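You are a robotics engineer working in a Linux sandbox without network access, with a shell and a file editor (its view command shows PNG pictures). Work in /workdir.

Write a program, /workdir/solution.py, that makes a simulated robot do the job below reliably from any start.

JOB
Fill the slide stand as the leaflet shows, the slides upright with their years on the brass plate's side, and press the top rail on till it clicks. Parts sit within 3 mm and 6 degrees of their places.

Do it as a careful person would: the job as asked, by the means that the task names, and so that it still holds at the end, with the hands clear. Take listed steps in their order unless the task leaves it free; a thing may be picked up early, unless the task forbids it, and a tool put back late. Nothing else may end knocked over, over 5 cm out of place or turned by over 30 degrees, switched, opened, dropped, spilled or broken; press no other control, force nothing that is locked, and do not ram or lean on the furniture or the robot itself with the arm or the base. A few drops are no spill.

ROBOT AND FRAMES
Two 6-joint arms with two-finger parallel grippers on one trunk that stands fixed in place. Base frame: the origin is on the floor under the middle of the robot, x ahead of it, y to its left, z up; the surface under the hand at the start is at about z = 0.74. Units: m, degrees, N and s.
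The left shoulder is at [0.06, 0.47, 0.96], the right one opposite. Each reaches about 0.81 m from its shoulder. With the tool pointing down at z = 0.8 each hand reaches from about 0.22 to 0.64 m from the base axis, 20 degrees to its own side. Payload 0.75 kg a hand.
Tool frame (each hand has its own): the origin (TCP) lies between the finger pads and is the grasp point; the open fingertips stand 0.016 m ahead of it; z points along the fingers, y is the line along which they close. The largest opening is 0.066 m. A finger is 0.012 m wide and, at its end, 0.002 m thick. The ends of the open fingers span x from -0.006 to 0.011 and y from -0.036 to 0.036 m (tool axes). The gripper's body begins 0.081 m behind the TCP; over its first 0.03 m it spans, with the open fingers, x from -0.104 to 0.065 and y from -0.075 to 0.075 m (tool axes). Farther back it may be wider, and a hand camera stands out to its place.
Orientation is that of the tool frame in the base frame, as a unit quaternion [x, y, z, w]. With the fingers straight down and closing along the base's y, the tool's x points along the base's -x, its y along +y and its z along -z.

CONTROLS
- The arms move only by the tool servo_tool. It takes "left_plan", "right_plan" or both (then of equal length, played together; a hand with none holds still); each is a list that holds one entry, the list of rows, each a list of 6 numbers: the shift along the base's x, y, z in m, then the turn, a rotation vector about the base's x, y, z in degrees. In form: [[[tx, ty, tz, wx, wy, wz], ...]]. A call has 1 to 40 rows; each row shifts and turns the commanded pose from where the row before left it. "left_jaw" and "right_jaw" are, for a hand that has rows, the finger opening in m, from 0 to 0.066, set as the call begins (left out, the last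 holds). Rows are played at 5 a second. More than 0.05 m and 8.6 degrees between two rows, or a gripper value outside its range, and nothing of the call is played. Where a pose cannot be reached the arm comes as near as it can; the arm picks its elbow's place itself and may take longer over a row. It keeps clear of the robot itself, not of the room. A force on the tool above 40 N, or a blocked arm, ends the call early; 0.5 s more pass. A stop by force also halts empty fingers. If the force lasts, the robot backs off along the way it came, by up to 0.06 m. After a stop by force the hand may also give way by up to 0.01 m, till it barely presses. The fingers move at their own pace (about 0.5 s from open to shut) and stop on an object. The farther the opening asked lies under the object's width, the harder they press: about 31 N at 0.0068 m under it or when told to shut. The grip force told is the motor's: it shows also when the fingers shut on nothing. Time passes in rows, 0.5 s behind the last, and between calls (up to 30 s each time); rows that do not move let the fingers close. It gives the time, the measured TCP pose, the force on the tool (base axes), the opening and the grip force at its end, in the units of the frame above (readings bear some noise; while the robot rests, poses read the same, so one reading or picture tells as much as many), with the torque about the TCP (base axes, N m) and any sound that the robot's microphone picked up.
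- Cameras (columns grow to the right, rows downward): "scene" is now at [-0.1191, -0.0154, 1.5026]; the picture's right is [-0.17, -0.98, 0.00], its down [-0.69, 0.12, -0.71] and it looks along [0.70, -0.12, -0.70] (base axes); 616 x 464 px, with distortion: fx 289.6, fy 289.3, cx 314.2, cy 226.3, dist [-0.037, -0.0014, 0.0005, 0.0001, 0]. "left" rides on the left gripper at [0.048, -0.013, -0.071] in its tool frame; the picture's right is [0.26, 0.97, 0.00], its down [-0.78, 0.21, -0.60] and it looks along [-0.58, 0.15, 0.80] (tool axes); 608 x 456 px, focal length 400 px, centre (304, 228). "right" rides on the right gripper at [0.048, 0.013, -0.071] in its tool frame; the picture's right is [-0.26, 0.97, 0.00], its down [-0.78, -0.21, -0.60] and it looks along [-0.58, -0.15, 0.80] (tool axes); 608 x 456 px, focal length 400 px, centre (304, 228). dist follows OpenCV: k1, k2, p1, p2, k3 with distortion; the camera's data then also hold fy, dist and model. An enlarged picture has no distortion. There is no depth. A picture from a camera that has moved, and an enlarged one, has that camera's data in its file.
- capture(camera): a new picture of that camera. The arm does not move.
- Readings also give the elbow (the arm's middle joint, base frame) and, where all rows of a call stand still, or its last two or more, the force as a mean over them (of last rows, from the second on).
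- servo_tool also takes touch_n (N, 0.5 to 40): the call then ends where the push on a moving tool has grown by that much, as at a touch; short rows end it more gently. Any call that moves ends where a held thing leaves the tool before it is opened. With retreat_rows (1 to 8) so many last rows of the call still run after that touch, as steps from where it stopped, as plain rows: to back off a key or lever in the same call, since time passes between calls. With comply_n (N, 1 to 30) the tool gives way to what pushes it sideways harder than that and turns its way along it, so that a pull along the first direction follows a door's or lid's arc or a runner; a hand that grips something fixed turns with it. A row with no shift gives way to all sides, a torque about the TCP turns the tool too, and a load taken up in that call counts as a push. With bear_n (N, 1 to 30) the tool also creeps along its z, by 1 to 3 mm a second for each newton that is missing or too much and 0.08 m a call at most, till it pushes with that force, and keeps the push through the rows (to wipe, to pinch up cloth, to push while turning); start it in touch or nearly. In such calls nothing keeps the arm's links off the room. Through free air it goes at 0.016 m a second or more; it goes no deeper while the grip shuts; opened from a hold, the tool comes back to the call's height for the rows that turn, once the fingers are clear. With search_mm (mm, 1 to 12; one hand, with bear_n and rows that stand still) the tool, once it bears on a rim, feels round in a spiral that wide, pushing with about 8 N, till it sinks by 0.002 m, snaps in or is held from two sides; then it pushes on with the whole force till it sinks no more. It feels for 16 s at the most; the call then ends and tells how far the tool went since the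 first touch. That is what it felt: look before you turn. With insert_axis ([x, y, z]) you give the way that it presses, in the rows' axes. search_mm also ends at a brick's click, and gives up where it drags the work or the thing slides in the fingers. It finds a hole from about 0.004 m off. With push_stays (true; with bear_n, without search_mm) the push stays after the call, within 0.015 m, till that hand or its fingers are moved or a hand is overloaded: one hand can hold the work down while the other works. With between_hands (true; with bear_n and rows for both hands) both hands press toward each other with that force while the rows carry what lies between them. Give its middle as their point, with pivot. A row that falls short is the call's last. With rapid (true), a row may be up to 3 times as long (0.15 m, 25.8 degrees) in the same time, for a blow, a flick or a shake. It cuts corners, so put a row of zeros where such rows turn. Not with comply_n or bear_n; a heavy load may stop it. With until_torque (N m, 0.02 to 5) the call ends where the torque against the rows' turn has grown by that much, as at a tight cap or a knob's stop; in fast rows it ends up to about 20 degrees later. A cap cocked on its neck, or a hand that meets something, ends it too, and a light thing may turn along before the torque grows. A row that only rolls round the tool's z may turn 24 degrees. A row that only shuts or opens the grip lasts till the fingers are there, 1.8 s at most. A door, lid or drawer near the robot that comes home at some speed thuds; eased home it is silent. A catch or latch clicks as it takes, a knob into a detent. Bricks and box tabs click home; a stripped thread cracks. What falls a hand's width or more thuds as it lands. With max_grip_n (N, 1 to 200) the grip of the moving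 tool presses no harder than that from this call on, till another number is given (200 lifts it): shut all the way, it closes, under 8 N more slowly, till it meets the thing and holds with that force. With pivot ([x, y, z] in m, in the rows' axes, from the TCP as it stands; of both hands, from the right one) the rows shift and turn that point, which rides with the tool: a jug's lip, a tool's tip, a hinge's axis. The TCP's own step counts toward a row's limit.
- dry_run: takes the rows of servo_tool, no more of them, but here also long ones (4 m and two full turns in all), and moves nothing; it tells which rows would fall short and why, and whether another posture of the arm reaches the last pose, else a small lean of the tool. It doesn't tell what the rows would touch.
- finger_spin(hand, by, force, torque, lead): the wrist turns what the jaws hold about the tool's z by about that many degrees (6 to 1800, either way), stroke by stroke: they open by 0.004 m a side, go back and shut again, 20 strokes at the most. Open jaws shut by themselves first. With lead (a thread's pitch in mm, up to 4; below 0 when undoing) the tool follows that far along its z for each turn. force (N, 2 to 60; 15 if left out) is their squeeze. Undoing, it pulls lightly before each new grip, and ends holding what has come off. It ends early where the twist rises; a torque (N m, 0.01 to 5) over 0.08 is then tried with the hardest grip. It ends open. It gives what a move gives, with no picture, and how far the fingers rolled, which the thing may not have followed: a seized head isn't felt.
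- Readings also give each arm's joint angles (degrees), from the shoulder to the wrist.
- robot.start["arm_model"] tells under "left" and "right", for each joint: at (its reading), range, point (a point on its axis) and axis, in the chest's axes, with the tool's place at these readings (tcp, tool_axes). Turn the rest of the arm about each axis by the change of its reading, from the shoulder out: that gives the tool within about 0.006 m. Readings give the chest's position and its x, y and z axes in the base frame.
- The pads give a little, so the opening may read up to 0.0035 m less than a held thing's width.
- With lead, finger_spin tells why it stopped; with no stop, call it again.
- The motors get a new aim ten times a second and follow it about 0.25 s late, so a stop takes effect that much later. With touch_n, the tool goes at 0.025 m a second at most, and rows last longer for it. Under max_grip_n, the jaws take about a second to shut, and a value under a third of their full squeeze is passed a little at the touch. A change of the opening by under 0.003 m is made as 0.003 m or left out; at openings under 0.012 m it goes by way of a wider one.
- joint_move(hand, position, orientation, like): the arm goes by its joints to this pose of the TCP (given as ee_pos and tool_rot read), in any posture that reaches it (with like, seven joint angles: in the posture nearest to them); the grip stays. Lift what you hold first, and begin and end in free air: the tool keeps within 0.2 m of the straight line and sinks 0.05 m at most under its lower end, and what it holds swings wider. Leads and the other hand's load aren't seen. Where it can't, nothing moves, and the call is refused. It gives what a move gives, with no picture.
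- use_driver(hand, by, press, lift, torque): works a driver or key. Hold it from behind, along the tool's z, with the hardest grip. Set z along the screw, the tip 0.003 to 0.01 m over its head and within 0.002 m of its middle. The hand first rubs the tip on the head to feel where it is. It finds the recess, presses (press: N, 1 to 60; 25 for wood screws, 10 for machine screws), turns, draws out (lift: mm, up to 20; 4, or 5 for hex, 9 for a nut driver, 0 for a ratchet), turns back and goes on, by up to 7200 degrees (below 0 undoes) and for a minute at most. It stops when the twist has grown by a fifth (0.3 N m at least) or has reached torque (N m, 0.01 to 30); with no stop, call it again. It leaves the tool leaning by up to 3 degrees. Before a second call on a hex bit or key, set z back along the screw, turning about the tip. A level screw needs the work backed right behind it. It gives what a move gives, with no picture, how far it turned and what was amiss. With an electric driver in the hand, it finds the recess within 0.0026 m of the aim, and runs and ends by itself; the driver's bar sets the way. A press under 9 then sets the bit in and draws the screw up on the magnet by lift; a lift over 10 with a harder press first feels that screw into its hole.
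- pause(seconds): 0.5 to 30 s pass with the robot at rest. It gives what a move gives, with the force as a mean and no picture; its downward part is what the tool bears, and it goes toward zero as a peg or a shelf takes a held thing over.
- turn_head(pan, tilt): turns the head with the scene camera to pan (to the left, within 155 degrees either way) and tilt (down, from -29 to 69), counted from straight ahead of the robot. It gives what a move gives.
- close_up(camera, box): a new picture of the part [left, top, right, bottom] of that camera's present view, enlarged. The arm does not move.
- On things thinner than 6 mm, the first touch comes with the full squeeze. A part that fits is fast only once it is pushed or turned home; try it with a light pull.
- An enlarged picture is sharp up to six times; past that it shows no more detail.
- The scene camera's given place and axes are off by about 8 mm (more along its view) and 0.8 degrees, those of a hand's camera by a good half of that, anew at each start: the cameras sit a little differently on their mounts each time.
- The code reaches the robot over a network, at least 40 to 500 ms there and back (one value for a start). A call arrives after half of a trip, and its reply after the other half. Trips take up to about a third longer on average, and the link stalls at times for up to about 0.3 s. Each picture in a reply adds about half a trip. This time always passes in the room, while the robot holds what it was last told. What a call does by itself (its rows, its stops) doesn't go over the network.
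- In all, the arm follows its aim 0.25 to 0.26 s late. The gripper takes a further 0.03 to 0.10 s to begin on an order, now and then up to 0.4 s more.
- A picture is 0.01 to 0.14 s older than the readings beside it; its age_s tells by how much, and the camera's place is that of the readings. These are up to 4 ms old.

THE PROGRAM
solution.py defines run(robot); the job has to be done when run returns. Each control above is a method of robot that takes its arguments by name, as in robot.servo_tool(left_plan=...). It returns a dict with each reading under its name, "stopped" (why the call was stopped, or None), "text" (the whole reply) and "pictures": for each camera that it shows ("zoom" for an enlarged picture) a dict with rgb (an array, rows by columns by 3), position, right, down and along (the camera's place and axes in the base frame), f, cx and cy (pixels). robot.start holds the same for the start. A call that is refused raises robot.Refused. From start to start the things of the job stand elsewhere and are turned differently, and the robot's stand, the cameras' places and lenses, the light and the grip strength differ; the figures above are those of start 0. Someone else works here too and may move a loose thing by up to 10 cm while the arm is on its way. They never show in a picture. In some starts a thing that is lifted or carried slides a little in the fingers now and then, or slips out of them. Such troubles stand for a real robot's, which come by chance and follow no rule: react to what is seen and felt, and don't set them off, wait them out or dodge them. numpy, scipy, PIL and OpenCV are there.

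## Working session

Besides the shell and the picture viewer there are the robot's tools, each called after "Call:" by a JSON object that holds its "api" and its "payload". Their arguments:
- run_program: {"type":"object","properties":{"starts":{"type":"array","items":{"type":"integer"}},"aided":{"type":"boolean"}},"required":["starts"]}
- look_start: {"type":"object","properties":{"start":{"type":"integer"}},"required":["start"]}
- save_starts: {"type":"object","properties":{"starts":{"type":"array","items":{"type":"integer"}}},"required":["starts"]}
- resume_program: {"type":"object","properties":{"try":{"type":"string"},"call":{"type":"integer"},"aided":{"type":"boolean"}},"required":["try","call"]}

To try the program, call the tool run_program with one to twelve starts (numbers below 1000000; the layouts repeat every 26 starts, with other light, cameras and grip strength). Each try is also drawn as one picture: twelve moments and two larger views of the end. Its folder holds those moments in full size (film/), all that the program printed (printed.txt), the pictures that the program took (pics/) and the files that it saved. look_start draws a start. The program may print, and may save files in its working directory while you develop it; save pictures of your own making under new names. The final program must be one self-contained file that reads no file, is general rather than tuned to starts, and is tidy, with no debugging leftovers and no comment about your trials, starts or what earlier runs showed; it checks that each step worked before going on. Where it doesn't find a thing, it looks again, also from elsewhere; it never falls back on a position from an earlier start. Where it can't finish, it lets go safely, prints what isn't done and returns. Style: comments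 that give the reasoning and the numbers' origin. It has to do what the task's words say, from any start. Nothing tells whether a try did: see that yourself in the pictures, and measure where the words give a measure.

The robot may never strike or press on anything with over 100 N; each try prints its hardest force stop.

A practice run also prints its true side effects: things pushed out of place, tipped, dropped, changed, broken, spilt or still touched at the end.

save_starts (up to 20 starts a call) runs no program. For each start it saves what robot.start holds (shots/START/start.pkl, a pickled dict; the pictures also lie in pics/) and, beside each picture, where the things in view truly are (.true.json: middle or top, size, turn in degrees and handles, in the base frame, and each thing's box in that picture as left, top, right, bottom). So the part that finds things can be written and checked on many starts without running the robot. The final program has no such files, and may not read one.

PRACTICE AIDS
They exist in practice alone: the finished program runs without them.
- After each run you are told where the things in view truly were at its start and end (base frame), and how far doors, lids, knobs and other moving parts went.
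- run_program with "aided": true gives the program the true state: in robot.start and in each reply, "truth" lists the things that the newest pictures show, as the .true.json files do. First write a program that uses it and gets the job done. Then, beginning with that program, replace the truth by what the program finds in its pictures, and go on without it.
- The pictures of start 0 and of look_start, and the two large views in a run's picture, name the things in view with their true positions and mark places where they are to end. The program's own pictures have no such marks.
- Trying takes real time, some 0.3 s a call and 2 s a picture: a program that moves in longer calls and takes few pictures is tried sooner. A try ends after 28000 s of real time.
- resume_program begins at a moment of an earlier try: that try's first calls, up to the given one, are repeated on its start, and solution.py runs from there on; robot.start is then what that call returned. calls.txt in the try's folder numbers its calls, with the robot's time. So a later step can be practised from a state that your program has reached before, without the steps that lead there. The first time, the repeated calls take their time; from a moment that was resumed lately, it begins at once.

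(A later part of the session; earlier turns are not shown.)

```bash
cd /workdir; cat src/e_scene.py; sed -n 1,260p src/f_job.py
```

```text
# --------------------------------------------------------------------------------------
# Finding the things on the table
# --------------------------------------------------------------------------------------
FIELD = np.array([[0.1, -0.62], [0.9, 0.62]])   # the part of the table's plane that is searched
CELL = 0.004


def lattice(xs, ys, zs):
    return np.array(list(itertools.product(xs, ys, zs)), float)


def rim(x, y, z):
    """Points round a rectangle with half sizes x and y, 2 cm apart."""
    xs, ys = (np.linspace(-a, a, 2 + int(a / 0.01)) for a in (x, y))
    return np.vstack([lattice(xs, (-y, y), [z]), lattice((-x, x), ys, [z])])


# What is expected at points of each thing: (kind of surface, weight, points).
PATTERN = {
    "stand": [("dark wood", 1, rim(0.11, 0.035, 0.02)), ("wood", -0.5, rim(0.138, 0.063, 0.012)),
              ("black", 0.7, lattice(PITCH * np.array([-1.5, -0.5, 0.5, 1.5]), [0], (0.05, 0.085, 0.12)))],
    "holder": [("bright", 1, rim(0.066, 0.054, 0.014)), ("light wood", 0.7, rim(0.04, 0.012, 0.016)),
               ("wood", -0.8, rim(0.086, 0.074, 0.012))],
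    "rail": [("black", 1.2, lattice(np.linspace(-0.094, 0.094, 17), (-0.003, 0.003), [0.012])),
             ("bare", 0.6, rim(0.116, 0.026, 0.012))],
}


def surfaces(view):
    """Per kind of surface, how much each pixel looks like it (0 to 1). The table is the
    brightest thing on it, so closing the picture's dark spots leaves the light that falls there."""
    span = int(0.17 * view.f)
    shade = cv2.morphologyEx(view.light, cv2.MORPH_CLOSE, np.ones((span, span))) - view.light
    red, blue = np.moveaxis(view.hue, 2, 0)
    wood = np.clip((red - blue - 0.1) / 0.25, 0, 1) * (blue < 0.05)
    reddish = np.clip((red + 0.4 * blue - 0.12) / 0.12, 0, 1)
    black = np.clip((shade - 0.35) / 0.5, 0, 1) * np.clip((0.35 - norm(view.hue, axis=2)) / 0.15, 0, 1)
    vivid = np.clip((norm(view.hue, axis=2) - 0.15) / 0.15, 0, 1)
    return {"wood": wood, "dark wood": wood * reddish, "light wood": wood * (1 - reddish), "black": black,
            "bright": vivid * (1 - 0.6 * wood * reddish),
            "bare": np.clip((0.6 - shade) / 0.3, 0, 1) * (1 - wood)}


def likely_places(view, pattern, count, margin=40):
    """The poses on the table at which a pattern matches best, no two within 11 cm."""
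    kinds, (xs, ys) = surfaces(view), (np.arange(*ends, CELL) for ends in FIELD.T)
    layers = []
    for kind, weight, points in pattern:
        for z in np.unique(points[:, 2]):
            pixels = view.project(np.stack(np.meshgrid(xs, ys, TABLE + z, indexing="ij"), -1)[:, :, 0])
            plan = view.at(kinds[kind].astype(np.float32), pixels) * view.shows(pixels) * weight / len(points)
            layers.append((np.pad(plan, margin), points[points[:, 2] == z]))
    yaws = np.arange(0, 180, 4)
    match = np.zeros((len(yaws), len(xs), len(ys)), np.float32)
    for total, yaw in zip(match, yaws):
        for plan, points in layers:
            for i, j in (carry(turn("z", yaw), points)[:, :2] / CELL).round().astype(int) + margin:
                total += plan[i:i + len(xs), j:j + len(ys)]
    match[:, (xs < 0.22) | (xs > 0.8)] = -9
    places = []
    for _ in range(count):
        k, i, j = np.unravel_index(match.argmax(), match.shape)
        places.append(on_table(xs[i], ys[j], yaws[k]))
        match[:, np.hypot(xs[:, None] - xs[i], ys - ys[j]) < 0.11] = -9
    return places


def fit_on_table(view, model, T, tilt):
    """The best fit of a model near pose T, seen by a camera that may be tilted by that much.
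    The pattern tells a holder's turn only roughly, and does not tell the two ends apart."""
    yaws = (0, 90, 25, 115, 65, 155) if model[0].name == "holder" else (0, 180, 15, 165, -15, 195)
    fits = []
    for yaw in yaws:
        things = [Thing(t.name, t.parts, T @ turn("z", yaw) @ t.T) for t in model]
        fits.append(fit_wide(view, things, [], T, spread([12, 12, 14], [tilt, tilt, 7]), 24))
        if fits[-1].good(0.8, 55 if model[0].name == "rail" else 100):
            break
    fit = max(fits, key=lambda fit: fit.score)
    return slid_along(fit, fit.motion @ fit.things[0].T) if fit.good(0.5) and not fit.good(0.85) else fit


def levelling(eye, poses):
    """The head camera's pose is off by about 8 mm and 0.8 degrees. Things that it sees at these
    poses lie on the table, and each is seen to 3 mm in height and a degree in slope: returns the
    likeliest motion (two tilts about the camera, and a lift) that puts them there."""
    degree = np.radians(1)
    rows = [[1 / (0.8 * degree), 0, 0, 0], [0, 1 / (0.8 * degree), 0, 0], [0, 0, 1 / 0.008, 0]]
    for T in poses:
        x, y, _ = T[:3, 3] - eye
        rows += [np.array([y, -x, 1, TABLE - T[2, 3]]) / 0.003,
                 np.array([1, 0, 0, T[1, 2]]) / degree, np.array([0, 1, 0, -T[0, 2]]) / degree]
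    a, b, lift = np.linalg.lstsq(np.array(rows)[:, :3], np.array(rows)[:, 3], rcond=None)[0]
    return shift(*eye) @ nudge(np.eye(4), np.array([0, 0, lift, a, b, 0])) @ shift(*-eye)


def grounded(eye, T):
    """Pose T moved along the line of sight, which a picture tells least well, onto the table."""
    return flattened(shift(*(T[:3, 3] - eye) * (TABLE - T[2, 3]) / (T[2, 3] - eye[2])) @ T)


def sample(view, image, thing, points, others=()):
    """The image's values at those of a thing's points that nothing hides."""
    points = carry(thing.T, points)
    rays, pixels = points - view.T[:3, 3], view.project(points)
    shown = view.shows(pixels) & (first_hit(view, [thing, *others], rays)[0] > 1 - 0.002 / norm(rays, axis=1))
    return view.at(image, pixels)[shown]


def frame_points(side):
    """Points on a slide's frame: its top edge, and a 6 mm band round the face on that side."""
    along = np.linspace(-0.022, 0.022, 9)
    return np.vstack([lattice(along, [0], [SIDE / 2]), lattice((-0.022, 0.022), [0.0015 * side], along),
                      lattice(along, [0.0015 * side], (-0.022, 0.023))])


def colour_match(view, T, colour, others):
    """The share of the visible frame of a slide at T that has this colour (nan if it is hidden)."""
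    side = np.sign(carry(inv(T), view.T[:3, 3])[1])
    hues = sample(view, view.hue, Thing(colour, SLIDE[colour], T), frame_points(side), others)
    nearest = np.argmin([norm(hues - np.float32(h), axis=1) for h in (HUE[colour], *HUE.values(), *WOOD_HUES)], axis=0)
    return np.mean(nearest == 0) if len(hues) > 5 else np.nan


def plate_side(view, stand, others):
    """+1 if the brass plate is on the stand's -y side as it should be, -1 if it is on the other,
    0 if this view cannot tell. The plate is 80 mm long and less red than the wood beside it."""
    eye = carry(inv(stand.T), view.T[:3, 3])
    side = np.sign(eye[1])
    face = lattice(np.linspace(-0.033, 0.033, 23), [0.0448 * side], (0.008, 0.011, 0.014))
    beside = np.vstack([face * [0.7, 1, 1] + [x, 0, 0] for x in (-0.075, 0.075)])
    brass, wood = (sample(view, view.hue[..., 0], stand, points, others) for points in (face, beside))
    pixels_high = 0.012 * view.f * (abs(eye[1]) - 0.0448) / norm(eye) ** 2
    if pixels_high < 5 or min(len(brass), len(wood)) < 30:
        return 0
    contrast = np.median(wood) - np.median(brass)
    trace("plate", side, float(pixels_high), float(contrast))
    return -side if contrast > 0.08 else side if contrast < 0.04 else 0


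def year_contrast(view, slide):
    """How much the brightness varies on the band of a slide where the year should stand."""
    light = sample(view, view.light, slide, lattice(np.linspace(-0.012, 0.012, 40), [-0.0015], (0.0165, 0.018, 0.0195)))
    return np.ptp(np.percentile(light, (10, 90))) if len(light) > 60 else np.nan


def shows_hollow(view, rail):
    """Whether the rail's open side is up. Its inner walls are then darker than its floor by 0.45
    or more, while a plain face varies by 0.15 at most."""
    pixels = view.project(carry(rail.T, lattice(np.linspace(-0.09, 0.09, 60), np.linspace(-0.008, 0.008, 33), [RAIL_TOP])))
    pixels = pixels.reshape(60, 33, 2)
    across = np.median(view.at(view.light, pixels)[view.shows(pixels).all(1)], axis=0)
    trace("hollow", float(np.median(across[10:23]) - across.min()))
    return np.median(across[10:23]) - across.min() > 0.3


class Lookout:
    """A camera that overlooks the table from where it now is: the head's, or that of an arm."""

    def __init__(self, link, arm=None):
        self.link, self.arm, self.camera = link, arm, arm.side if arm else "scene"
        picture = link.call("capture", camera=self.camera)["pictures"][self.camera]
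        self.cast = arm.cast if arm else None
        self.full = View(picture, np.zeros(3), arm and arm.true @ arm.mount)
        self.level = self.full.T @ inv(camera_pose(picture))        # stated pose to true pose
        self.levelled = arm is not None

    def zoom(self, points):
        """An enlarged view that holds the points."""
        pixels, size = self.full.project(points), self.full.size
        half = np.clip(np.max(np.ptp(pixels, axis=0) / size), 1 / 6, 1) * size / 2
        middle = np.clip((pixels.min(0) + pixels.max(0)) / 2, half, size - half)
        box = np.r_[middle - half, middle + half].round().astype(int).tolist()
        picture = self.link.call("close_up", camera=self.camera, box=box)["pictures"]["zoom"]
        if self.cast is None:
            self.cast = colour_cast(picture["rgb"])
        view = View(picture, self.cast, self.level @ camera_pose(picture))
        if self.arm:
            view.hide(self.arm.fingers(self.arm.true), 10)
        return view

    def search(self, models, found):
        """Enters (pose, enlarged view) into `found`, under its index, for each missing model that
        is in sight. The likeliest places in an overview are enlarged until the model fits."""
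        overview, seen = self.zoom(lattice(*ROOM.T, [TABLE])), {}
        for i, model in enumerate(models):
            corners = np.vstack([carry(t.T, part.corners) for t in model for part in t.parts])
            twins = [T for j, (T, _) in {**found, **seen}.items() if models[j] is model]
            for T in [] if i in found else likely_places(overview, PATTERN[model[0].name], 3 + len(twins)):
                if all(norm(gap(T, twin)[:2]) > 0.09 for twin in twins):
                    view = self.zoom(np.vstack([carry(shift(*d) @ T, corners) for d in lattice(*[(-0.025, 0.025)] * 2, [0])]))
                    fit = fit_on_table(view, model, T, 2 if self.arm else 0.9)
                    trace("survey", view, fit)
                    # The rail has a small outline, part of which any dark edge will fit.
                    if fit.good(0.8 if self.arm else 0.66, 45) if model[0].name == "rail" else fit.good(0.6, 80):
                        seen[i] = fit.motion @ fit.things[0].T, view
                        break
        motion, broad = np.eye(4), [T for i, (T, _) in seen.items() if models[i][0].name != "rail"]
        if broad and not self.levelled:
            motion, self.levelled = levelling(overview.T[:3, 3], broad), True
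            self.level, self.full.T = motion @ self.level, motion @ self.full.T
        for i, (T, view) in seen.items():
            found[i] = grounded(self.full.T[:3, 3], motion @ T), view
            view.T = found[i][0] @ inv(T) @ view.T


# --------------------------------------------------------------------------------------
# The job
# --------------------------------------------------------------------------------------
# The leaflet, seen from the brass plate: 1972 (red), 1974 (yellow) and 1975 (blue) from left to
# right below, then 1979 (green), 1981 (white) and 1984 (purple) above them.
SLOT = {c: shift(PITCH * (i % 3 - 1), 0, BASE_TOP + SIDE * (i // 3 + 0.5)) for i, c in enumerate(COLOURS)}
MOUTH = {c: at_height(SLOT[c], POST_TOP + SIDE / 2) for c in COLOURS}     # about to enter its grooves
SLIDE_TILTS = (0, 10, 20, 30, 38)
NARROW = 0.042      # an opening for taking a post or the rail where there is little room
POST_WIDTH, RAIL_WIDTH = 0.0125, 0.0185     # as the jaws read them, to within 4 mm
HALF_TURN = turn("z", 180)


def back_off(T, distance):
    """Tool pose T drawn back between straight up and along the fingers."""
    way = UP - T[:3, 2]
    return shift(*distance * way / norm(way)) @ T


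def taking_slack(arm, T):
    """The arm's slack for taking something at poses T: on the way in, and feeling for the table."""
    return np.minimum(arm.slack(shift(z=0.03) @ T), arm.slack(shift(z=-0.01) @ T))


def same_way(T, before):
    """T or T turned end for end, whichever is nearer to the pose before."""
    return T @ HALF_TURN if before is not None and T[:3, 0] @ before[:3, 0] < 0 else T


class Job:
    def __init__(self, robot):
        self.link = Link(robot)
        self.arms = [Arm(self.link, side) for side in SHOULDER]
        self.head = None
        self.stand = Thing("stand", STAND, None, STAND_BULK)
        self.rail = Thing("rail", RAIL, None, RAIL_BULK)
        self.holders = []
        self.slides = {c: Thing(c, SLIDE[c], None) for c in COLOURS}
        self.seat = {}          # colour: holder
        self.placed = []        # colours in the stand
        self.origin = None      # where the stand was before it was first slid
        self.plate_found = self.capped = False
        self.in_doubt = True    # whether things may have moved since the last survey

    # ---- what stands where -------------------------------------------------------------

    def group(self, thing):
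        """A thing with all that sits in it."""
        if thing is self.stand:
            return [thing] + [self.slides[c] for c in self.placed] + [self.rail] * self.capped
        return [thing] + [self.slides[c] for c in self.seat if self.seat[c] is thing]

    def relocate(self, thing, T):
        for member in self.group(thing)[1:]:
            member.T = T @ inv(thing.T) @ member.T
        thing.T = T

    def carrier(self, thing):
        """The arm that has the thing in its hand, if any."""
        return next((arm for arm in self.arms if arm.load is thing), None)

    @property
    def free_arms(self):
        return [arm for arm in self.arms if arm.load is None]

    @property
    def rail_lies(self):
        return not self.capped and not self.carrier(self.rail)

    def obstacles(self, *but):
        return [t for t in [self.stand, *self.holders] + [self.rail] * self.rail_lies if t not in but]

    def around(self, *but):
        """All that may be in a picture besides these things and what sits in them."""
        carried = [arm for arm in self.arms if arm.load]
        for arm in carried:
            arm.load.T = arm.true @ arm.held
        return [member for t in self.obstacles(*but) for member in self.group(t)] + [arm.load for arm in carried]

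    def other(self, arm):
        return self.arms[1 - self.arms.index(arm)]

    def lookouts(self, known):
        """The head; then, for what it cannot see, each free hand from three places. The things
        known so far tell a hand which way its camera truly looks."""
        yield self.head
        for arm in self.free_arms:
            side = np.sign(SHOULDER[arm.side][1])
            for x, y, inward in ((0.25, 0.44, 10), (0.45, 0.4, 75), (0.25, 0.16, 0)):
                arm.travel(shift(x, side * y, 1.06) @ turn("z", -side * inward) @ pose(DOWN), jaw=OPEN)
                if known:
                    arm.locate(arm.look(), known)
                yield Lookout(self.link, arm)
            arm.park()

    def find(self, models):
        """The poses of the models (things in the frame of the first) and a view of each."""
        found, known = {}, []
        for lookout in self.lookouts(known):
            lookout.search(models, found)
            if len(found) == len(models):
                return zip(*[found[i] for i in range(len(models))])
            known[:] = [Thing(t.name, t.parts, T @ t.T) for i, (T, _) in found.items() for t in models[i]]
        raise Trouble(f"the {next(m for i, m in enumerate(models) if i not in found)[0].name} is nowhere to be seen")

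    def survey(self):
        """Finds everything on the table afresh, with the hands out of the picture."""
        for arm in sorted(self.arms, key=lambda a: a.load is not None):
            arm.park()
        if self.head is None:
            for arm in self.arms:
                arm.find_mount()
            self.link.call("turn_head", pan=0, tilt=50)
            self.head = Lookout(self.link)
        stand, holder, rail = ([Thing(*kind, np.eye(4))] for kind in (("stand", STAND), ("holder", HOLDER), ("rail", self.rail.parts)))
        stand += [Thing(c, SLIDE[c], SLOT[c]) for c in self.placed] + [Thing("rail", RAIL, CAP)] * self.capped
        poses, views = self.find([stand, holder, holder] + [rail] * self.rail_lies)
        self.relocate(self.stand, same_way(poses[0], self.stand.T))
        if self.rail_lies:
            self.rail.T = same_way(poses[3], self.rail.T)
        if self.holders:
            distances = [[norm(gap(holder.T, T)[:2]) for T in poses[1:3]] for holder in self.holders]
            for holder, i in zip(self.holders, linear_sum_assignment(distances)[1]):
                self.relocate(holder, same_way(poses[1 + i], holder.T))
        else:
            self.find_slides(poses[1:3], views[1:3])
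        if not self.plate_found:
            self.find_plate(views[0])
        trace("surveyed", self)

    def find_slides(self, poses, views):
        """Which way round the two holders lie, and which slide stands in which seat."""
        holders, matches = [], []
        for T, view in zip(poses, views):
            holder, ways = Thing("holder", HOLDER, T, HOLDER_BULK), (T, T @ HALF_TURN)
            match = np.nan_to_num([[[colour_match(view, way @ seat, c, [holder, self.stand]) for c in COLOURS]
                                    for seat in SEATS] for way in ways], nan=0.5)
            best = match.max(2).sum(1).argmax()
            holder.T = ways[best]
            holders.append(holder)
            matches += list(match[best])
        seats, colours = linear_sum_assignment(matches, maximize=True)
        if np.sort(np.array(matches)[seats, colours])[1] < 0.5:     # one may be hidden; it is the one left over
            raise Trouble("the six slides are not all seen in their holders")
        self.holders = holders
        for seat, colour in zip(seats, np.array(COLOURS)[colours]):
            self.seat[colour] = holders[seat // 3]
            self.slides[colour].T = holders[seat // 3].T @ SEATS[seat % 3]

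    def find_plate(self, view):
        """Turns the stand's model so that its plate lies where the real one does. If the head
        sees neither long side well, the hands look."""
        side = plate_side(view, self.stand, self.around(self.stand))
        for arm in sorted(self.arms, key=lambda a: norm(SHOULDER[a.side] - self.stand.T[:3, 3])):
            if side == 0:
                eye = SHOULDER[arm.side] + [0.2, 0, 0]
                face = np.sign(carry(inv(self.stand.T), eye)[1])
                azimuths = yaw_of(self.stand.T) + face * np.array([90, 65, 115, 45, 135])
                arm.travel(self.vantage(arm, carry(self.stand.T, [0, 0, 0.04]), azimuths, [0.33], (15, 25, 35)))
                side = plate_side(self.sight(arm, self.stand), self.stand, self.around(self.stand))
        if side == 0:
            raise Trouble("the brass plate is not seen")
        if side < 0:
            self.stand.T = self.stand.T @ HALF_TURN
        self.plate_found = True

    def sight(self, arm, thing, mm=7.0, degrees=3.0, view=None):
        """One picture that tells the arm where it is relative to the thing."""
        view = view or arm.look()
        things, others = self.group(thing), self.around(thing)
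        fit = arm.locate(view, things, others, mm, degrees)
        if fit and thing is self.stand and not fit.good(0.85):
            # Had it been pushed along by one post's pitch, most of the outline would still fit.
            for x in (-PITCH, PITCH):
                moved = [Thing(t.name, t.parts, thing.T @ shift(x) @ inv(thing.T) @ t.T) for t in things]
                if Fit([view], moved, others, thing.T, spread([2, 0.5, 0.5], 0.3)).refine((3, 2)).support > fit.support + 10:
                    raise Trouble("the stand is not where it was")
        if not fit:
            raise Trouble(f"the {thing.name} is not where it was")
        return view

    def vantages(self, arm, point, azimuths, distances, tilts):
        """Per azimuth, a tool pose that shows the point between the open fingers, and the room that
        the arm has there (up to 1 cm). The first distance and tilt with most room are taken."""
        poses = np.array([shift(*point) @ turn("z", azimuth + 90) @ turn("x", tilt) @ turn("z", 90) @ pose(DOWN)
                          @ shift(*-distance * arm.mount[:3, 2] - arm.mount[:3, 3])
                          for azimuth, distance, tilt in itertools.product(azimuths, distances, tilts)])
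        room = np.min([arm.slack(poses), body_clearance(poses, self.obstacles()) - 0.02,
                       hand_clearance(poses, self.other(arm).true) - 0.02], axis=0).clip(max=0.01)
        index = np.arange(len(poses)).reshape(len(azimuths), -1)
        best = index[:, 0] + room[index].argmax(1)
        return poses[best], room[best]

    def vantage(self, *arguments):
        poses, room = self.vantages(*arguments)
        return poses[room.argmax()]

    # ---- taking hold, and sliding things over the table --------------------------------

    def approach(self, arm, thing, target):
        """Comes to just above the target, with a look from afar and one from there."""
        self.other(arm).park()
        arm.travel(back_off(target, 0.075), jaw=OPEN)
        self.sight(arm, thing)
        arm.settle(back_off(target, 0.034), 0.003)
        return self.sight(arm, thing, 3, 1.5)

    def seize(self, arm, thing, G, width):
        """Takes the stand or the rail from above, with the jaws as wide open as there is room for."""
        target, others = thing.T @ G, self.obstacles(thing)
        view = self.approach(arm, thing, target)
        if thing is self.rail:      # one plain bar does not show well how far away it is
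            opening = next((w for w in (OPEN, 0.054) if finger_clearance(target, w, others) > 0.008), NARROW)
            arm.settle(shift(z=0.022) @ target, 0.002, jaw=opening)
            arm.feel_table()
            arm.glide(target, step=0.005)
        else:
            arm.settle(target, 0.002, jaw=NARROW)
        if abs(arm.grip(0) - width) > 0.004:
            raise Trouble(f"the grip on the {thing.name} failed")
        return view

    def let_go(self, arm):
        arm.load = None
        arm.grip(np.clip(arm.reading("width") + 0.012, 0.045, OPEN))
        arm.glide(back_off(arm.true, 0.055), step=0.015)

    def put_down(self, arm):
        """Sets what the hand carries, if anything, down at its source."""
        if arm.load:
            self.other(arm).park()
            arm.travel(shift(z=0.025) @ arm.source)
            arm.feel_down()
            arm.relax()
            arm.move_by(z=0.002)    # a fingertip on the table would jam as it opens
            arm.load.T = arm.source @ arm.held
            self.let_go(arm)

    def shove(self, thing, grips, width, penalty, is_done):
        """Slides a thing over the table, with as many fresh grips as the arms' reach calls for,
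        to where the penalty is least."""
        for _ in range(8):
            if is_done(thing.T):
                return
            leg = self.next_leg(thing, grips, penalty) or thing is self.rail and self.twisting_leg()
            if not leg:
                break
            arm, G, path = leg
            trace("shove", thing, arm, G, path, len(path))
            self.seize(arm, thing, inv(thing.T) @ path[0] @ G, width)
            self.drag(arm, thing, path, G)
            self.survey()
        if not is_done(thing.T):
            raise Trouble(f"the {thing.name} cannot be slid to where it is needed")

    def next_leg(self, thing, grips, penalty):
        """The arm and grip that get the thing farthest on its way, and its poses up to there."""
        others, best = self.obstacles(thing), (0, None)
```

```bash
cd /workdir; sed -n 261,700p src/f_job.py
```

```text
        path = Floor(thing, others, grips, self.free_arms).way(penalty)
        if path is None:
            return None
        if thing is self.stand:
            # It may twist in the jaws; after under a quarter turn it is still plain which end is which.
            path = path[np.cumprod(np.abs(wrap(yaw_of(path) - yaw_of(thing.T))) < 80) > 0]
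        for arm, (G, drawback) in itertools.product(self.free_arms, grips):
            T = path @ G
            room = np.minimum(arm.slack(T) - 0.006, body_clearance(T, others) - 0.015)
            steps = int(np.cumprod(room > 0).sum())
            if (steps > 1 and taking_slack(arm, T[0]) > 0.006 and body_clearance(T[0], [thing]) > 0.015
                    and finger_clearance(T[0], NARROW, others) > 0.002):
                merit = (steps + 6 * (steps == len(path))) / (1 + 0.25 * drawback) + 100 * min(room[:steps].min(), 0.02)
                best = max(best, (merit, (arm, G, path[:steps])), key=lambda b: b[0])
        return best[1]

    def twisting_leg(self):
        """A hand gains reach by leaning along the rail. One that lies far off and crosswise is
        therefore taken askew: the shutting jaws turn it, and it is drawn 3 cm nearer."""
        others, best = self.obstacles(self.rail), (0, None)
        for arm, twist, (G, _) in itertools.product(self.free_arms, (-20, 20, -40, 40), RAIL_GRIPS):
            swept = [self.rail.T @ shift(G[0, 3]) @ turn("z", s * twist) @ shift(-G[0, 3]) for s in (0.5, 1)]
            way = (SHOULDER[arm.side] - (swept[1] @ G)[:3, 3])[:2]
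            path = np.array([swept[1], shift(*0.03 * way / norm(way)) @ swept[1]])
            T, lying = path @ G, np.array([swept[0], *path])
            room = min(taking_slack(arm, T[0]) - 0.006, body_clearance(T, others).min() - 0.015,
                       finger_clearance(T[0], OPEN, others) - 0.008,
                       clearance(lying, rim(0.1, 0.011, 0.005), others).min() - 0.003,
                       ROOM[1, 0] - (lying[:, 0, 3] + 0.1 * np.abs(lying[:, 0, 0])).max())
            best = max(best, (room, (arm, G, path)), key=lambda b: b[0])
        return best[1]

    def drag(self, arm, thing, path, G):
        if thing is self.stand and self.origin is None:
            self.origin = thing.T
        # The hand takes most of the weight (the stand's is 7 N), or friction would twist the
        # thing out of the jaws, but it leaves no height to fall.
        error, lift = gap(arm.true, arm.read), (5 if thing is self.stand else 2) * arm.give()[2]
        tools = [nudge(shift(z=lift) @ T @ G, -error) for T in path]
        poses = [arm.aim]
        for T in tools + [shift(z=-lift) @ tools[-1]]:
            # A nearly straight arm goes slowly, or its joints' friction reads as 40 N on the tool.
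            poses += route(arm.side, poses[-1], T, 0.013 if posture(arm.side, T)[0] < 0.56 else 0.005, 4.5)
        try:
            arm.play(poses[1:], touching=True)
        finally:
            self.relocate(thing, flattened(nudge(arm.read, error) @ inv(G)))
        trace("dragged", thing.T[:2, 3].round(3), round(yaw_of(thing.T)))
        arm.relax()
        self.let_go(arm)

    # ---- the work place ----------------------------------------------------------------

    def slide_options(self, colour, stand):
        """(arm, grip, spare reach) for each way to bring a slide to the stand at poses `stand`."""
        options, slide = [], self.slides[colour]
        entering = stand @ shift(z=0.02) @ MOUTH[colour]
        arm = self.carrier(slide)
        if arm:
            return [(arm, inv(arm.held), arm.slack(entering @ inv(arm.held)))]
        still = Thing("stand", STAND, on_table(0, 0, 0), STAND_BULK)
        for arm, G in itertools.product(self.arms, map(slide_grip, SLIDE_TILTS)):
            taking = slide.T @ G
            spare = arm.slack(np.array([taking, shift(z=0.025) @ taking])).min() + 0.015
            if spare > 0.015:
                spare = np.minimum(spare, arm.slack(entering @ G))
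                options.append((arm, G, np.minimum(spare, body_clearance(still.T @ inv(stand) @ taking, [still]))))
        return options

    def cap_reach(self, arm, G, stand):
        """The spare reach for putting the rail, held by grip G, on the stand: one way round and
        the other. A hand that leans away from its shoulder leaves the other no room to watch."""
        T = np.array([[shift(z=z) @ stand @ CAP @ way @ G for way in (np.eye(4), HALF_TURN)] for z in (0.035, 0)])
        return np.minimum(arm.slack(T), 0.04 - 0.1 * T[..., 1, 2] * np.sign(SHOULDER[arm.side][1])).min(0)

    def ease(self, stand, names):
        """The spare reach for the most awkward of these parts, with the stand at poses `stand`."""
        def spares(name):
            if name in self.slides:
                return [option[2] for option in self.slide_options(name, stand)]
            arm = self.carrier(self.rail)
            grips = [(arm, inv(arm.held))] if arm else [(a, top_grip(0, 0.009, 0, 0)) for a in self.arms]
            return [self.cap_reach(a, G, stand).max(0) for a, G in grips]

        return np.min([np.max([np.full(stand.shape[:-2], -1.0)] + spares(name), axis=0) for name in names], axis=0)

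    def bring_stand(self, name):
        """The two shoulders are 0.94 m apart, so the stand has to be close before the robot for
        both hands to reach into it. It is slid there, and the rail out of its way first."""
        def penalty(P):
            cost = np.full(len(P), np.inf)
            near = (P[:, 0, 3] < 0.46) & (np.abs(P[:, 1, 3]) < 0.2)
            if near.any():
                cost[near] = 40 * np.maximum(0.035 - self.ease(P[near], to_do), 0)
            return cost

        in_hand = any(arm.load for arm in self.arms)
        to_do = [name] if in_hand else [c for c in COLOURS if c not in self.placed] + ["rail"]
        if self.ease(self.stand.T, [name]) > 0.008 and (self.placed or in_hand or self.ease(self.stand.T, to_do) > 0.02):
            return
        grips = POST_GRIPS if self.placed else BARE_POST_GRIPS
        path = Floor(self.stand, self.holders, grips, self.free_arms).way(penalty)
        if path is None:
            raise Trouble("there is no room to bring the stand within reach")
        if self.rail_lies:
            self.ready_rail(path)
        self.shove(self.stand, grips, POST_WIDTH, penalty, lambda T: self.ease(T, to_do) > 0.02)

    # ---- slides ------------------------------------------------------------------------

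    def fetch_slide(self, colour):
        slide, holder = self.slides[colour], self.seat[colour]
        options = self.slide_options(colour, self.stand.T)
        if not options:
            raise Trouble(f"the {colour} slide is out of reach")
        # Of the ways with reach to spare, the one nearest to 20 degrees of tilt gives the best view.
        arm, G, spare = max(options, key=lambda o: min(o[2], 0.035) - abs(lean_of(o[1]) - 160) / 5000)
        trace("slide", colour, arm, G, spare)
        view = self.approach(arm, holder, slide.T @ G)
        # The slide is free to stand anywhere along its groove.
        fit = fit_near([view], [slide], [t for t in self.group(holder) if t is not slide], slide.T, spread([3, 0.3, 0.3], 0.3))
        trace("slide", view, fit)
        if fit.good():
            slide.T = fit.motion @ slide.T
        if year_contrast(view, slide) < 0.2:    # print gives 0.5 or more, a bare frame under 0.1
            slide.T = slide.T @ HALF_TURN
            raise Trouble(f"the {colour} slide has no year on this side")
        arm.settle(slide.T @ G, 0.002, jaw=0.061)
        if abs(arm.grip(SIDE - 0.006) - SIDE) > 0.004:
            raise Trouble(f"the grip on the {colour} slide failed")
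        arm.carry_off(slide)
        del self.seat[colour]
        if holder not in self.seat.values():
            holder.bulk = HOLDER_BULK[:1]
        arm.move_by(z=0.028, step=0.007)

    def sight_slide(self, arm, target, mm=2.5, degrees=1.0):
        """One picture of the held slide and the stand. Returns how far the slide is off the target."""
        view, slide = arm.look(), arm.load
        slide.T = arm.true @ arm.held
        # It can slip in the jaws' plane, and turn about the line of closing.
        fit = fit_either(view, [slide], self.group(self.stand), slide.T, spread(1.5, [3, 1.5, 1.5]), spread([2, 2, 6], [8, 3, 3]))
        trace("held", view, fit)
        if not fit.good():
            raise Trouble(f"the {slide.name} slide is not seen in the hand")
        slide.T = fit.motion @ slide.T
        arm.held = inv(arm.true) @ slide.T
        view.hide(slide)
        self.sight(arm, self.stand, mm, degrees, view)
        slide.T = arm.true @ arm.held
        return gap(inv(target) @ slide.T, np.eye(4))

    def feed(self, arm, mouth):
        """Lowers the held slide into the grooves under mouth, which take it within 2.5 mm."""
        self.other(arm).park()
        # For the first look the hand is held more upright, or the stand would be out of its view.
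        tilt = np.degrees(np.arcsin(arm.held[2, 1]))
        arm.travel(shift(z=0.03) @ mouth @ turn("x", np.clip(tilt, -12, 12) - tilt) @ inv(arm.held))
        self.sight_slide(arm, mouth, 7, 3)
        miss = 0
        for attempt in range(9):
            # A hand that has just swung wide stays higher, lest the slide catch on a post.
            arm.settle(arm.bringing(shift(z=0.006 + 0.008 * (miss > 0.004)) @ mouth))
            off = self.sight_slide(arm, mouth)
            trace("over", off)
            miss = np.abs(off[:2]).max()
            if miss > 0.0013 + 0.0001 * attempt or off[2] > 0.0105 or norm(off[3:]) > np.radians(2):
                continue
            # Down till the fingertips are 4 mm above the posts.
            tool = arm.bringing(mouth)
            room = min(carry(tool, p.corners)[:, 2].min() for p in finger_parts(SIDE)) - TABLE - POST_TOP - 0.004
            arm.glide(shift(z=-min(room, 0.018)) @ tool, step=0.006)
            off = self.sight_slide(arm, mouth)
            trace("in", off)
            if off[2] < -0.007 and np.abs(off[:2]).max() < 0.0025:
                return
        raise Trouble(f"the {arm.load.name} slide does not go into its grooves")

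    def sits(self, arm, colour):
        """Whether a look from a face of the stand shows the slide right down in its slot."""
        slide = Thing(colour, SLIDE[colour], self.stand.T @ SLOT[colour])
        faces = sorted(yaw_of(self.stand.T) + np.array([-90, 90]), key=lambda a: abs(wrap(a - yaw_of(arm.true))))
        self.other(arm).park()
        arm.travel(self.vantage(arm, slide.T[:3, 3], faces, [0.27], (12, 24, 0)), jaw=OPEN)
        view = self.sight(arm, self.stand)
        fit = fit_near([view], [slide], [t for t in self.group(self.stand) if t.name != colour], slide.T, spread(1, 1))
        trace("seated", view, fit)
        return fit.good(0.58, 25) and abs(fit.d[2]) < 0.0018

    def fill(self, colour):
        slide, arms = self.slides[colour], self.arms
        if colour in self.seat or self.carrier(slide):
            self.bring_stand(colour)
            if not self.carrier(slide):
                self.fetch_slide(colour)
            arm = self.carrier(slide)
            self.feed(arm, self.stand.T @ MOUTH[colour])
            arm.load = None
            arm.grip(0.06)
            arm.move_by(z=0.025, jaw=OPEN)
            arms = [arm, self.other(arm)]
        if not any(self.sits(arm, colour) for arm in arms):
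            raise Trouble(f"the {colour} slide is not in its slot")
        slide.T = self.stand.T @ SLOT[colour]
        self.placed.append(colour)

    # ---- the rail ----------------------------------------------------------------------

    def capping_options(self, stand):
        """(arm, grip, merit) for each grip with which the rail can be put on."""
        options = []
        for arm, (G, drawback) in itertools.product(self.arms, CAPPING_GRIPS):
            spare = self.cap_reach(arm, G, stand).max()
            if spare > 0.015 or drawback == 0:
                options.append((arm, G, min(spare, 0.03) - drawback / 200))
        return options

    def capping_merits(self, options, rail, stand):
        """Per option and rail pose, the least of its merit and the room there is for taking the rail."""
        things = [*self.holders, Thing("stand", STAND, stand, STAND_BULK)]
        merits = np.array([np.minimum(merit, taking_slack(arm, rail @ G)) for arm, G, merit in options])
        for merit, (_, G, _) in zip(merits, options):
            worth = (merit > 0) & (merit > merits.max(0) - 0.008)
            T = rail[worth] @ G
            room = np.minimum(body_clearance(T, things) - 0.005, finger_clearance(T, NARROW, things) + 0.006)
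            merit[worth] = np.minimum(merit[worth], room)
            merit[~worth] = np.minimum(merit[~worth], 0)
        return merits

    def ready_rail(self, path):
        """Slides the rail off the stand's path, to where a hand can take it near its middle."""
        def gap_to_path(P):
            points = P[..., None, :3, 3] + np.linspace(-0.1, 0.1, 9)[:, None] * P[..., None, :3, 0]
            return np.min([(np.abs(carry(inv(T), points)[..., :2]) - STAND_BULK[0][:2]).max(-1).min(-1)
                           for T in path], axis=0) - RAIL_BULK[0][1]

        def ease(P):
            return self.capping_merits(options, P, path[-1]).max(0)

        def penalty(P):
            cost = np.where(gap_to_path(P) > 0.03, 0, np.inf)
            if np.any(cost == 0):
                cost[cost == 0] = 40 * np.maximum(0.02 - ease(P[cost == 0]), 0)
            return cost

        def is_done(T):
            if len(path) > 1:
                return gap_to_path(T) > 0.018
            return ease(T[None]) > 0.008

        options = self.capping_options(path[-1])
        self.shove(self.rail, RAIL_GRIPS, RAIL_WIDTH, penalty, is_done)

    def fetch_rail(self):
        """Picks the rail up. One that has fallen may lie on any of its faces; it is given quarter
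        turns, all the same way round, till the open one is down."""
        for _ in range(5):
            self.ready_rail([self.stand.T])
            options = self.capping_options(self.stand.T)
            arm, G, _ = options[self.capping_merits(options, self.rail.T[None], self.stand.T).argmax()]
            trace("cap", arm, G)
            view = self.seize(arm, self.rail, G, RAIL_WIDTH)
            trace("lies", arm, view, self.rail)
            # On its side the rail measures 16 to 17 mm between the pads, otherwise 19.4 or more.
            if self.rail.parts is FALLEN_RAIL and arm.reading("width") > 0.0185 and not shows_hollow(view, self.rail):
                self.rail.parts = RAIL
            arm.carry_off(self.rail)
            arm.move_by(z=0.02)
            if self.rail.parts is RAIL:
                return
            self.put_down(self.pass_rail(arm, G))
            self.survey()
        raise Trouble("the rail cannot be turned open side down")

    def pass_rail(self, giver, G):
        """Hands the rail over in the air and returns the taker. Each hand leans 45 degrees to its
        own side, so the taker gets the other two faces; it holds 7 cm from the giver."""
        taker, ways = self.other(giver), []
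        facing = 90 - 90 * np.sign(SHOULDER[giver.side][1])
        away = 1 if G[0, 2] > -0.01 else -1     # the end that the giver's body leans away from
        for x, yaw, spin in itertools.product((0.34, 0.38, 0.42), (0, -20, 20), (0, 180)):
            before, after = (shift(x, 0, 0.97) @ turn("z", facing + yaw) @ turn("x", lean) @ shift(z=-RAIL_TOP / 2)
                             for lean in (-45, 45))
            taking = top_grip(G[0, 3] + 0.07 * away, 0.004, spin, 0)    # deep, as the arms' readings differ
            ways.append((min(giver.slack(before @ G), taker.slack(after @ taking), 0.03), before, after, taking))
        _, before, after, taking = max(ways, key=lambda way: way[0])
        giver.travel(before @ G)
        taker.travel(after @ taking @ shift(z=-0.06), jaw=OPEN)
        trace("passing", giver, taker)
        taker.settle(after @ taking, 0.002)
        if taker.grip(0) < 0.012:
            raise Trouble("the other hand misses the rail")
        trace("passing", giver, taker)
        self.rail.T = after
        taker.carry_off(self.rail)
        places = on_table(*lattice(np.arange(0.36, 0.6, 0.02), np.arange(-0.34, 0.35, 0.02), range(0, 360, 15)).T)
        room = np.min([taker.slack(places @ taking), body_clearance(places @ taking, self.obstacles()) - 0.01,
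                       clearance(places, rim(0.1, 0.02, 0.005), self.obstacles())], axis=0)
        taker.source = places[room.argmax()] @ taking
        self.let_go(giver)
        return taker

    def sight_rail(self, watcher):
        """Finds the rail over the stand. The hand that holds it sees little else, so the other
        hand looks, from three places over some 70 degrees: from one of them the black rail may
        be lost against the dark robot."""
        rail, stand, point = self.rail, self.group(self.stand), carry(self.stand.T @ CAP, [0, 0, 0])
        side, arm = 90 * np.sign(SHOULDER[watcher.side][1]), self.other(watcher)
        arm.relax()     # or it would creep on between the pictures
        poses, room = self.vantages(watcher, point, side + np.arange(-70, 71, 10), (0.37, 0.4, 0.34), (24, 32, 18))
        a, b = max(((a, a + apart) for apart in range(3, 8) for a in range(15 - apart)),
                   key=lambda ends: (room[ends[0]:ends[1] + 1].min(), ends[1] - ends[0], -abs(sum(ends) - 14)))
        (first, last), middle = sorted(poses[[a, b]], key=lambda T: norm(gap(T, watcher.true)[:3])), poses[(a + b) // 2]
        if norm(gap(first, watcher.true)[:3]) > 0.02:
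            watcher.travel(middle, first, jaw=OPEN)
        views = []
        for T in (first, middle, last):
            if T is not first:
                watcher.travel(T)
            with suppress(Trouble):
                views.append(self.sight(watcher, self.stand))
        if len(views) < 2:
            raise Trouble("the stand is not where it was")
        sigma = spread([9, 6, 6], 3)
        fit = max((Fit(views, [rail], stand, rail.T, sigma, fit_wide(view, [rail], stand, rail.T, sigma).d).refine((10, 6, 4, 3))
                   for view in views), key=lambda f: f.score)
        fit = slid_along(fit, rail.T)
        for view in views:
            trace("rail", view, fit)
        if not fit.good(0.45, 45):
            raise Trouble("the rail is not seen over the stand")
        rail.T = fit.motion @ rail.T
        arm.held = inv(arm.true) @ rail.T
        return gap(inv(same_way(self.stand.T @ CAP, rail.T)) @ rail.T, np.eye(4))

    def cap(self):
        if self.capped:
            return
        self.bring_stand("rail")
        if not self.carrier(self.rail):
            self.fetch_rail()
        arm = self.carrier(self.rail)
        cap = self.stand.T @ CAP @ turn("z", 180 * self.cap_reach(arm, inv(arm.held), self.stand.T).argmax())
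        self.other(arm).park()
        arm.travel(shift(z=0.035) @ cap @ inv(arm.held))
        clicks = self.link.clicks
        self.seat_rail(arm, cap)
        if not arm.press(lambda: self.link.clicks > clicks):
            arm.move_by(z=0.02)
            raise Trouble("the rail does not click")
        self.capped, self.rail.T = True, cap
        self.let_go(arm)
        self.other(arm).park()

    def seat_rail(self, arm, cap):
        watcher = self.other(arm)
        trace("rail", self.sight_rail(watcher))
        for attempt in range(6):
            arm.settle(arm.bringing(shift(z=RAIL_SKIRT + 0.005) @ cap))
            off = self.sight_rail(watcher)
            trace("rail over", off)
            # The skirt has 3 mm of play all round; the ends are 0.1 m from the middle.
            if max(abs(off[0]), abs(off[1]) + 0.1 * abs(off[5])) > 0.002 + 0.0002 * attempt or abs(off[4]) > np.radians(1.5):
                continue
            # The joints set off unevenly, so the hand is lined up once more just before the touch.
            tool = arm.bringing(cap)
            arm.settle(shift(z=RAIL_SKIRT + 0.002) @ tool, 0.0007)
            arm.glide(shift(z=-0.002) @ tool, step=0.005)
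            off = self.sight_rail(watcher)
            trace("rail on", off)
            if off[2] + 0.09 * abs(off[4]) < RAIL_SKIRT - 0.0015:
                return
        raise Trouble("the rail does not go over the posts")

    def put_back(self):
        """Slides the stand, by its rail if that is on, to where it stood."""
        def misses(P):
            return (norm(P[..., :2, 3] - self.origin[:2, 3], axis=-1) / 0.05,
                    np.abs(wrap(yaw_of(P) - yaw_of(self.origin))) / 30)

        # The task allows 5 cm and 30 degrees; 3 cm and 18 degrees leave room for what is mis-seen.
        if self.origin is not None:
            grips, width = (CAPPED_GRIPS, RAIL_WIDTH) if self.capped else (POST_GRIPS, POST_WIDTH)
            self.shove(self.stand, grips, width, lambda P: 5 * np.hypot(*misses(P)), lambda T: max(misses(T)) < 0.6)

    # ---- setbacks ----------------------------------------------------------------------

    def withdraw(self):
        """After a setback: lets go of what is only being slid, and keeps what is being carried,
        unless it is the rail with an unknown face up."""
        for arm in self.arms:
            arm.resume()
            if arm.load is None and (arm.read[2, 3] < CLEAR - 0.03 or arm.reading("width") < 0.03):
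                with suppress(Trouble):     # parking has another way out
                    self.let_go(arm)
        if self.rail.parts is FALLEN_RAIL and self.carrier(self.rail):
            self.put_down(self.carrier(self.rail))

    def persist(self, step, *arguments, tries=6):
        """Does one step. After a setback the hands draw back and all is surveyed anew."""
        for attempt in range(tries):
            try:
                if self.in_doubt:
                    self.withdraw()
                    self.survey()
                    self.in_doubt = False
                step(*arguments)
                return True
            except (Trouble, self.link.robot.Refused) as trouble:
                print(f"Setback: {trouble}.")
                self.in_doubt = True
                if attempt % 2:     # a wrong look may have misled an arm as to its own error
                    for arm in self.arms:
                        arm.errors = []
                if isinstance(trouble, Dropped) and trouble.thing is self.rail:
                    self.rail.parts = FALLEN_RAIL
        return False

    def stand_down(self):
        """Takes anything still in a hand back to where it was picked up, and clears the hands."""
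        for step in [self.withdraw] + [partial(do, arm) for do in (self.put_down, Arm.park) for arm in self.arms]:
            try:
                step()
            except (Trouble, self.link.robot.Refused) as trouble:
                print(f"Setback: {trouble}.")


def run(robot):
    job = Job(robot)
    if all(job.persist(job.fill, colour) for colour in COLOURS):
        job.persist(job.cap, tries=12)
    job.stand_down()
    back = job.persist(job.put_back, tries=4)
    job.stand_down()
    undone = [f"the {c} slide is not in the stand" for c in COLOURS if c not in job.placed]
    undone += ["the rail is not on"] * (not job.capped) + ["the stand is not back where it stood"] * (not back)
    print(f"Not done: {'; '.join(undone)}." if undone else "The stand is filled and the rail has clicked on.")
```

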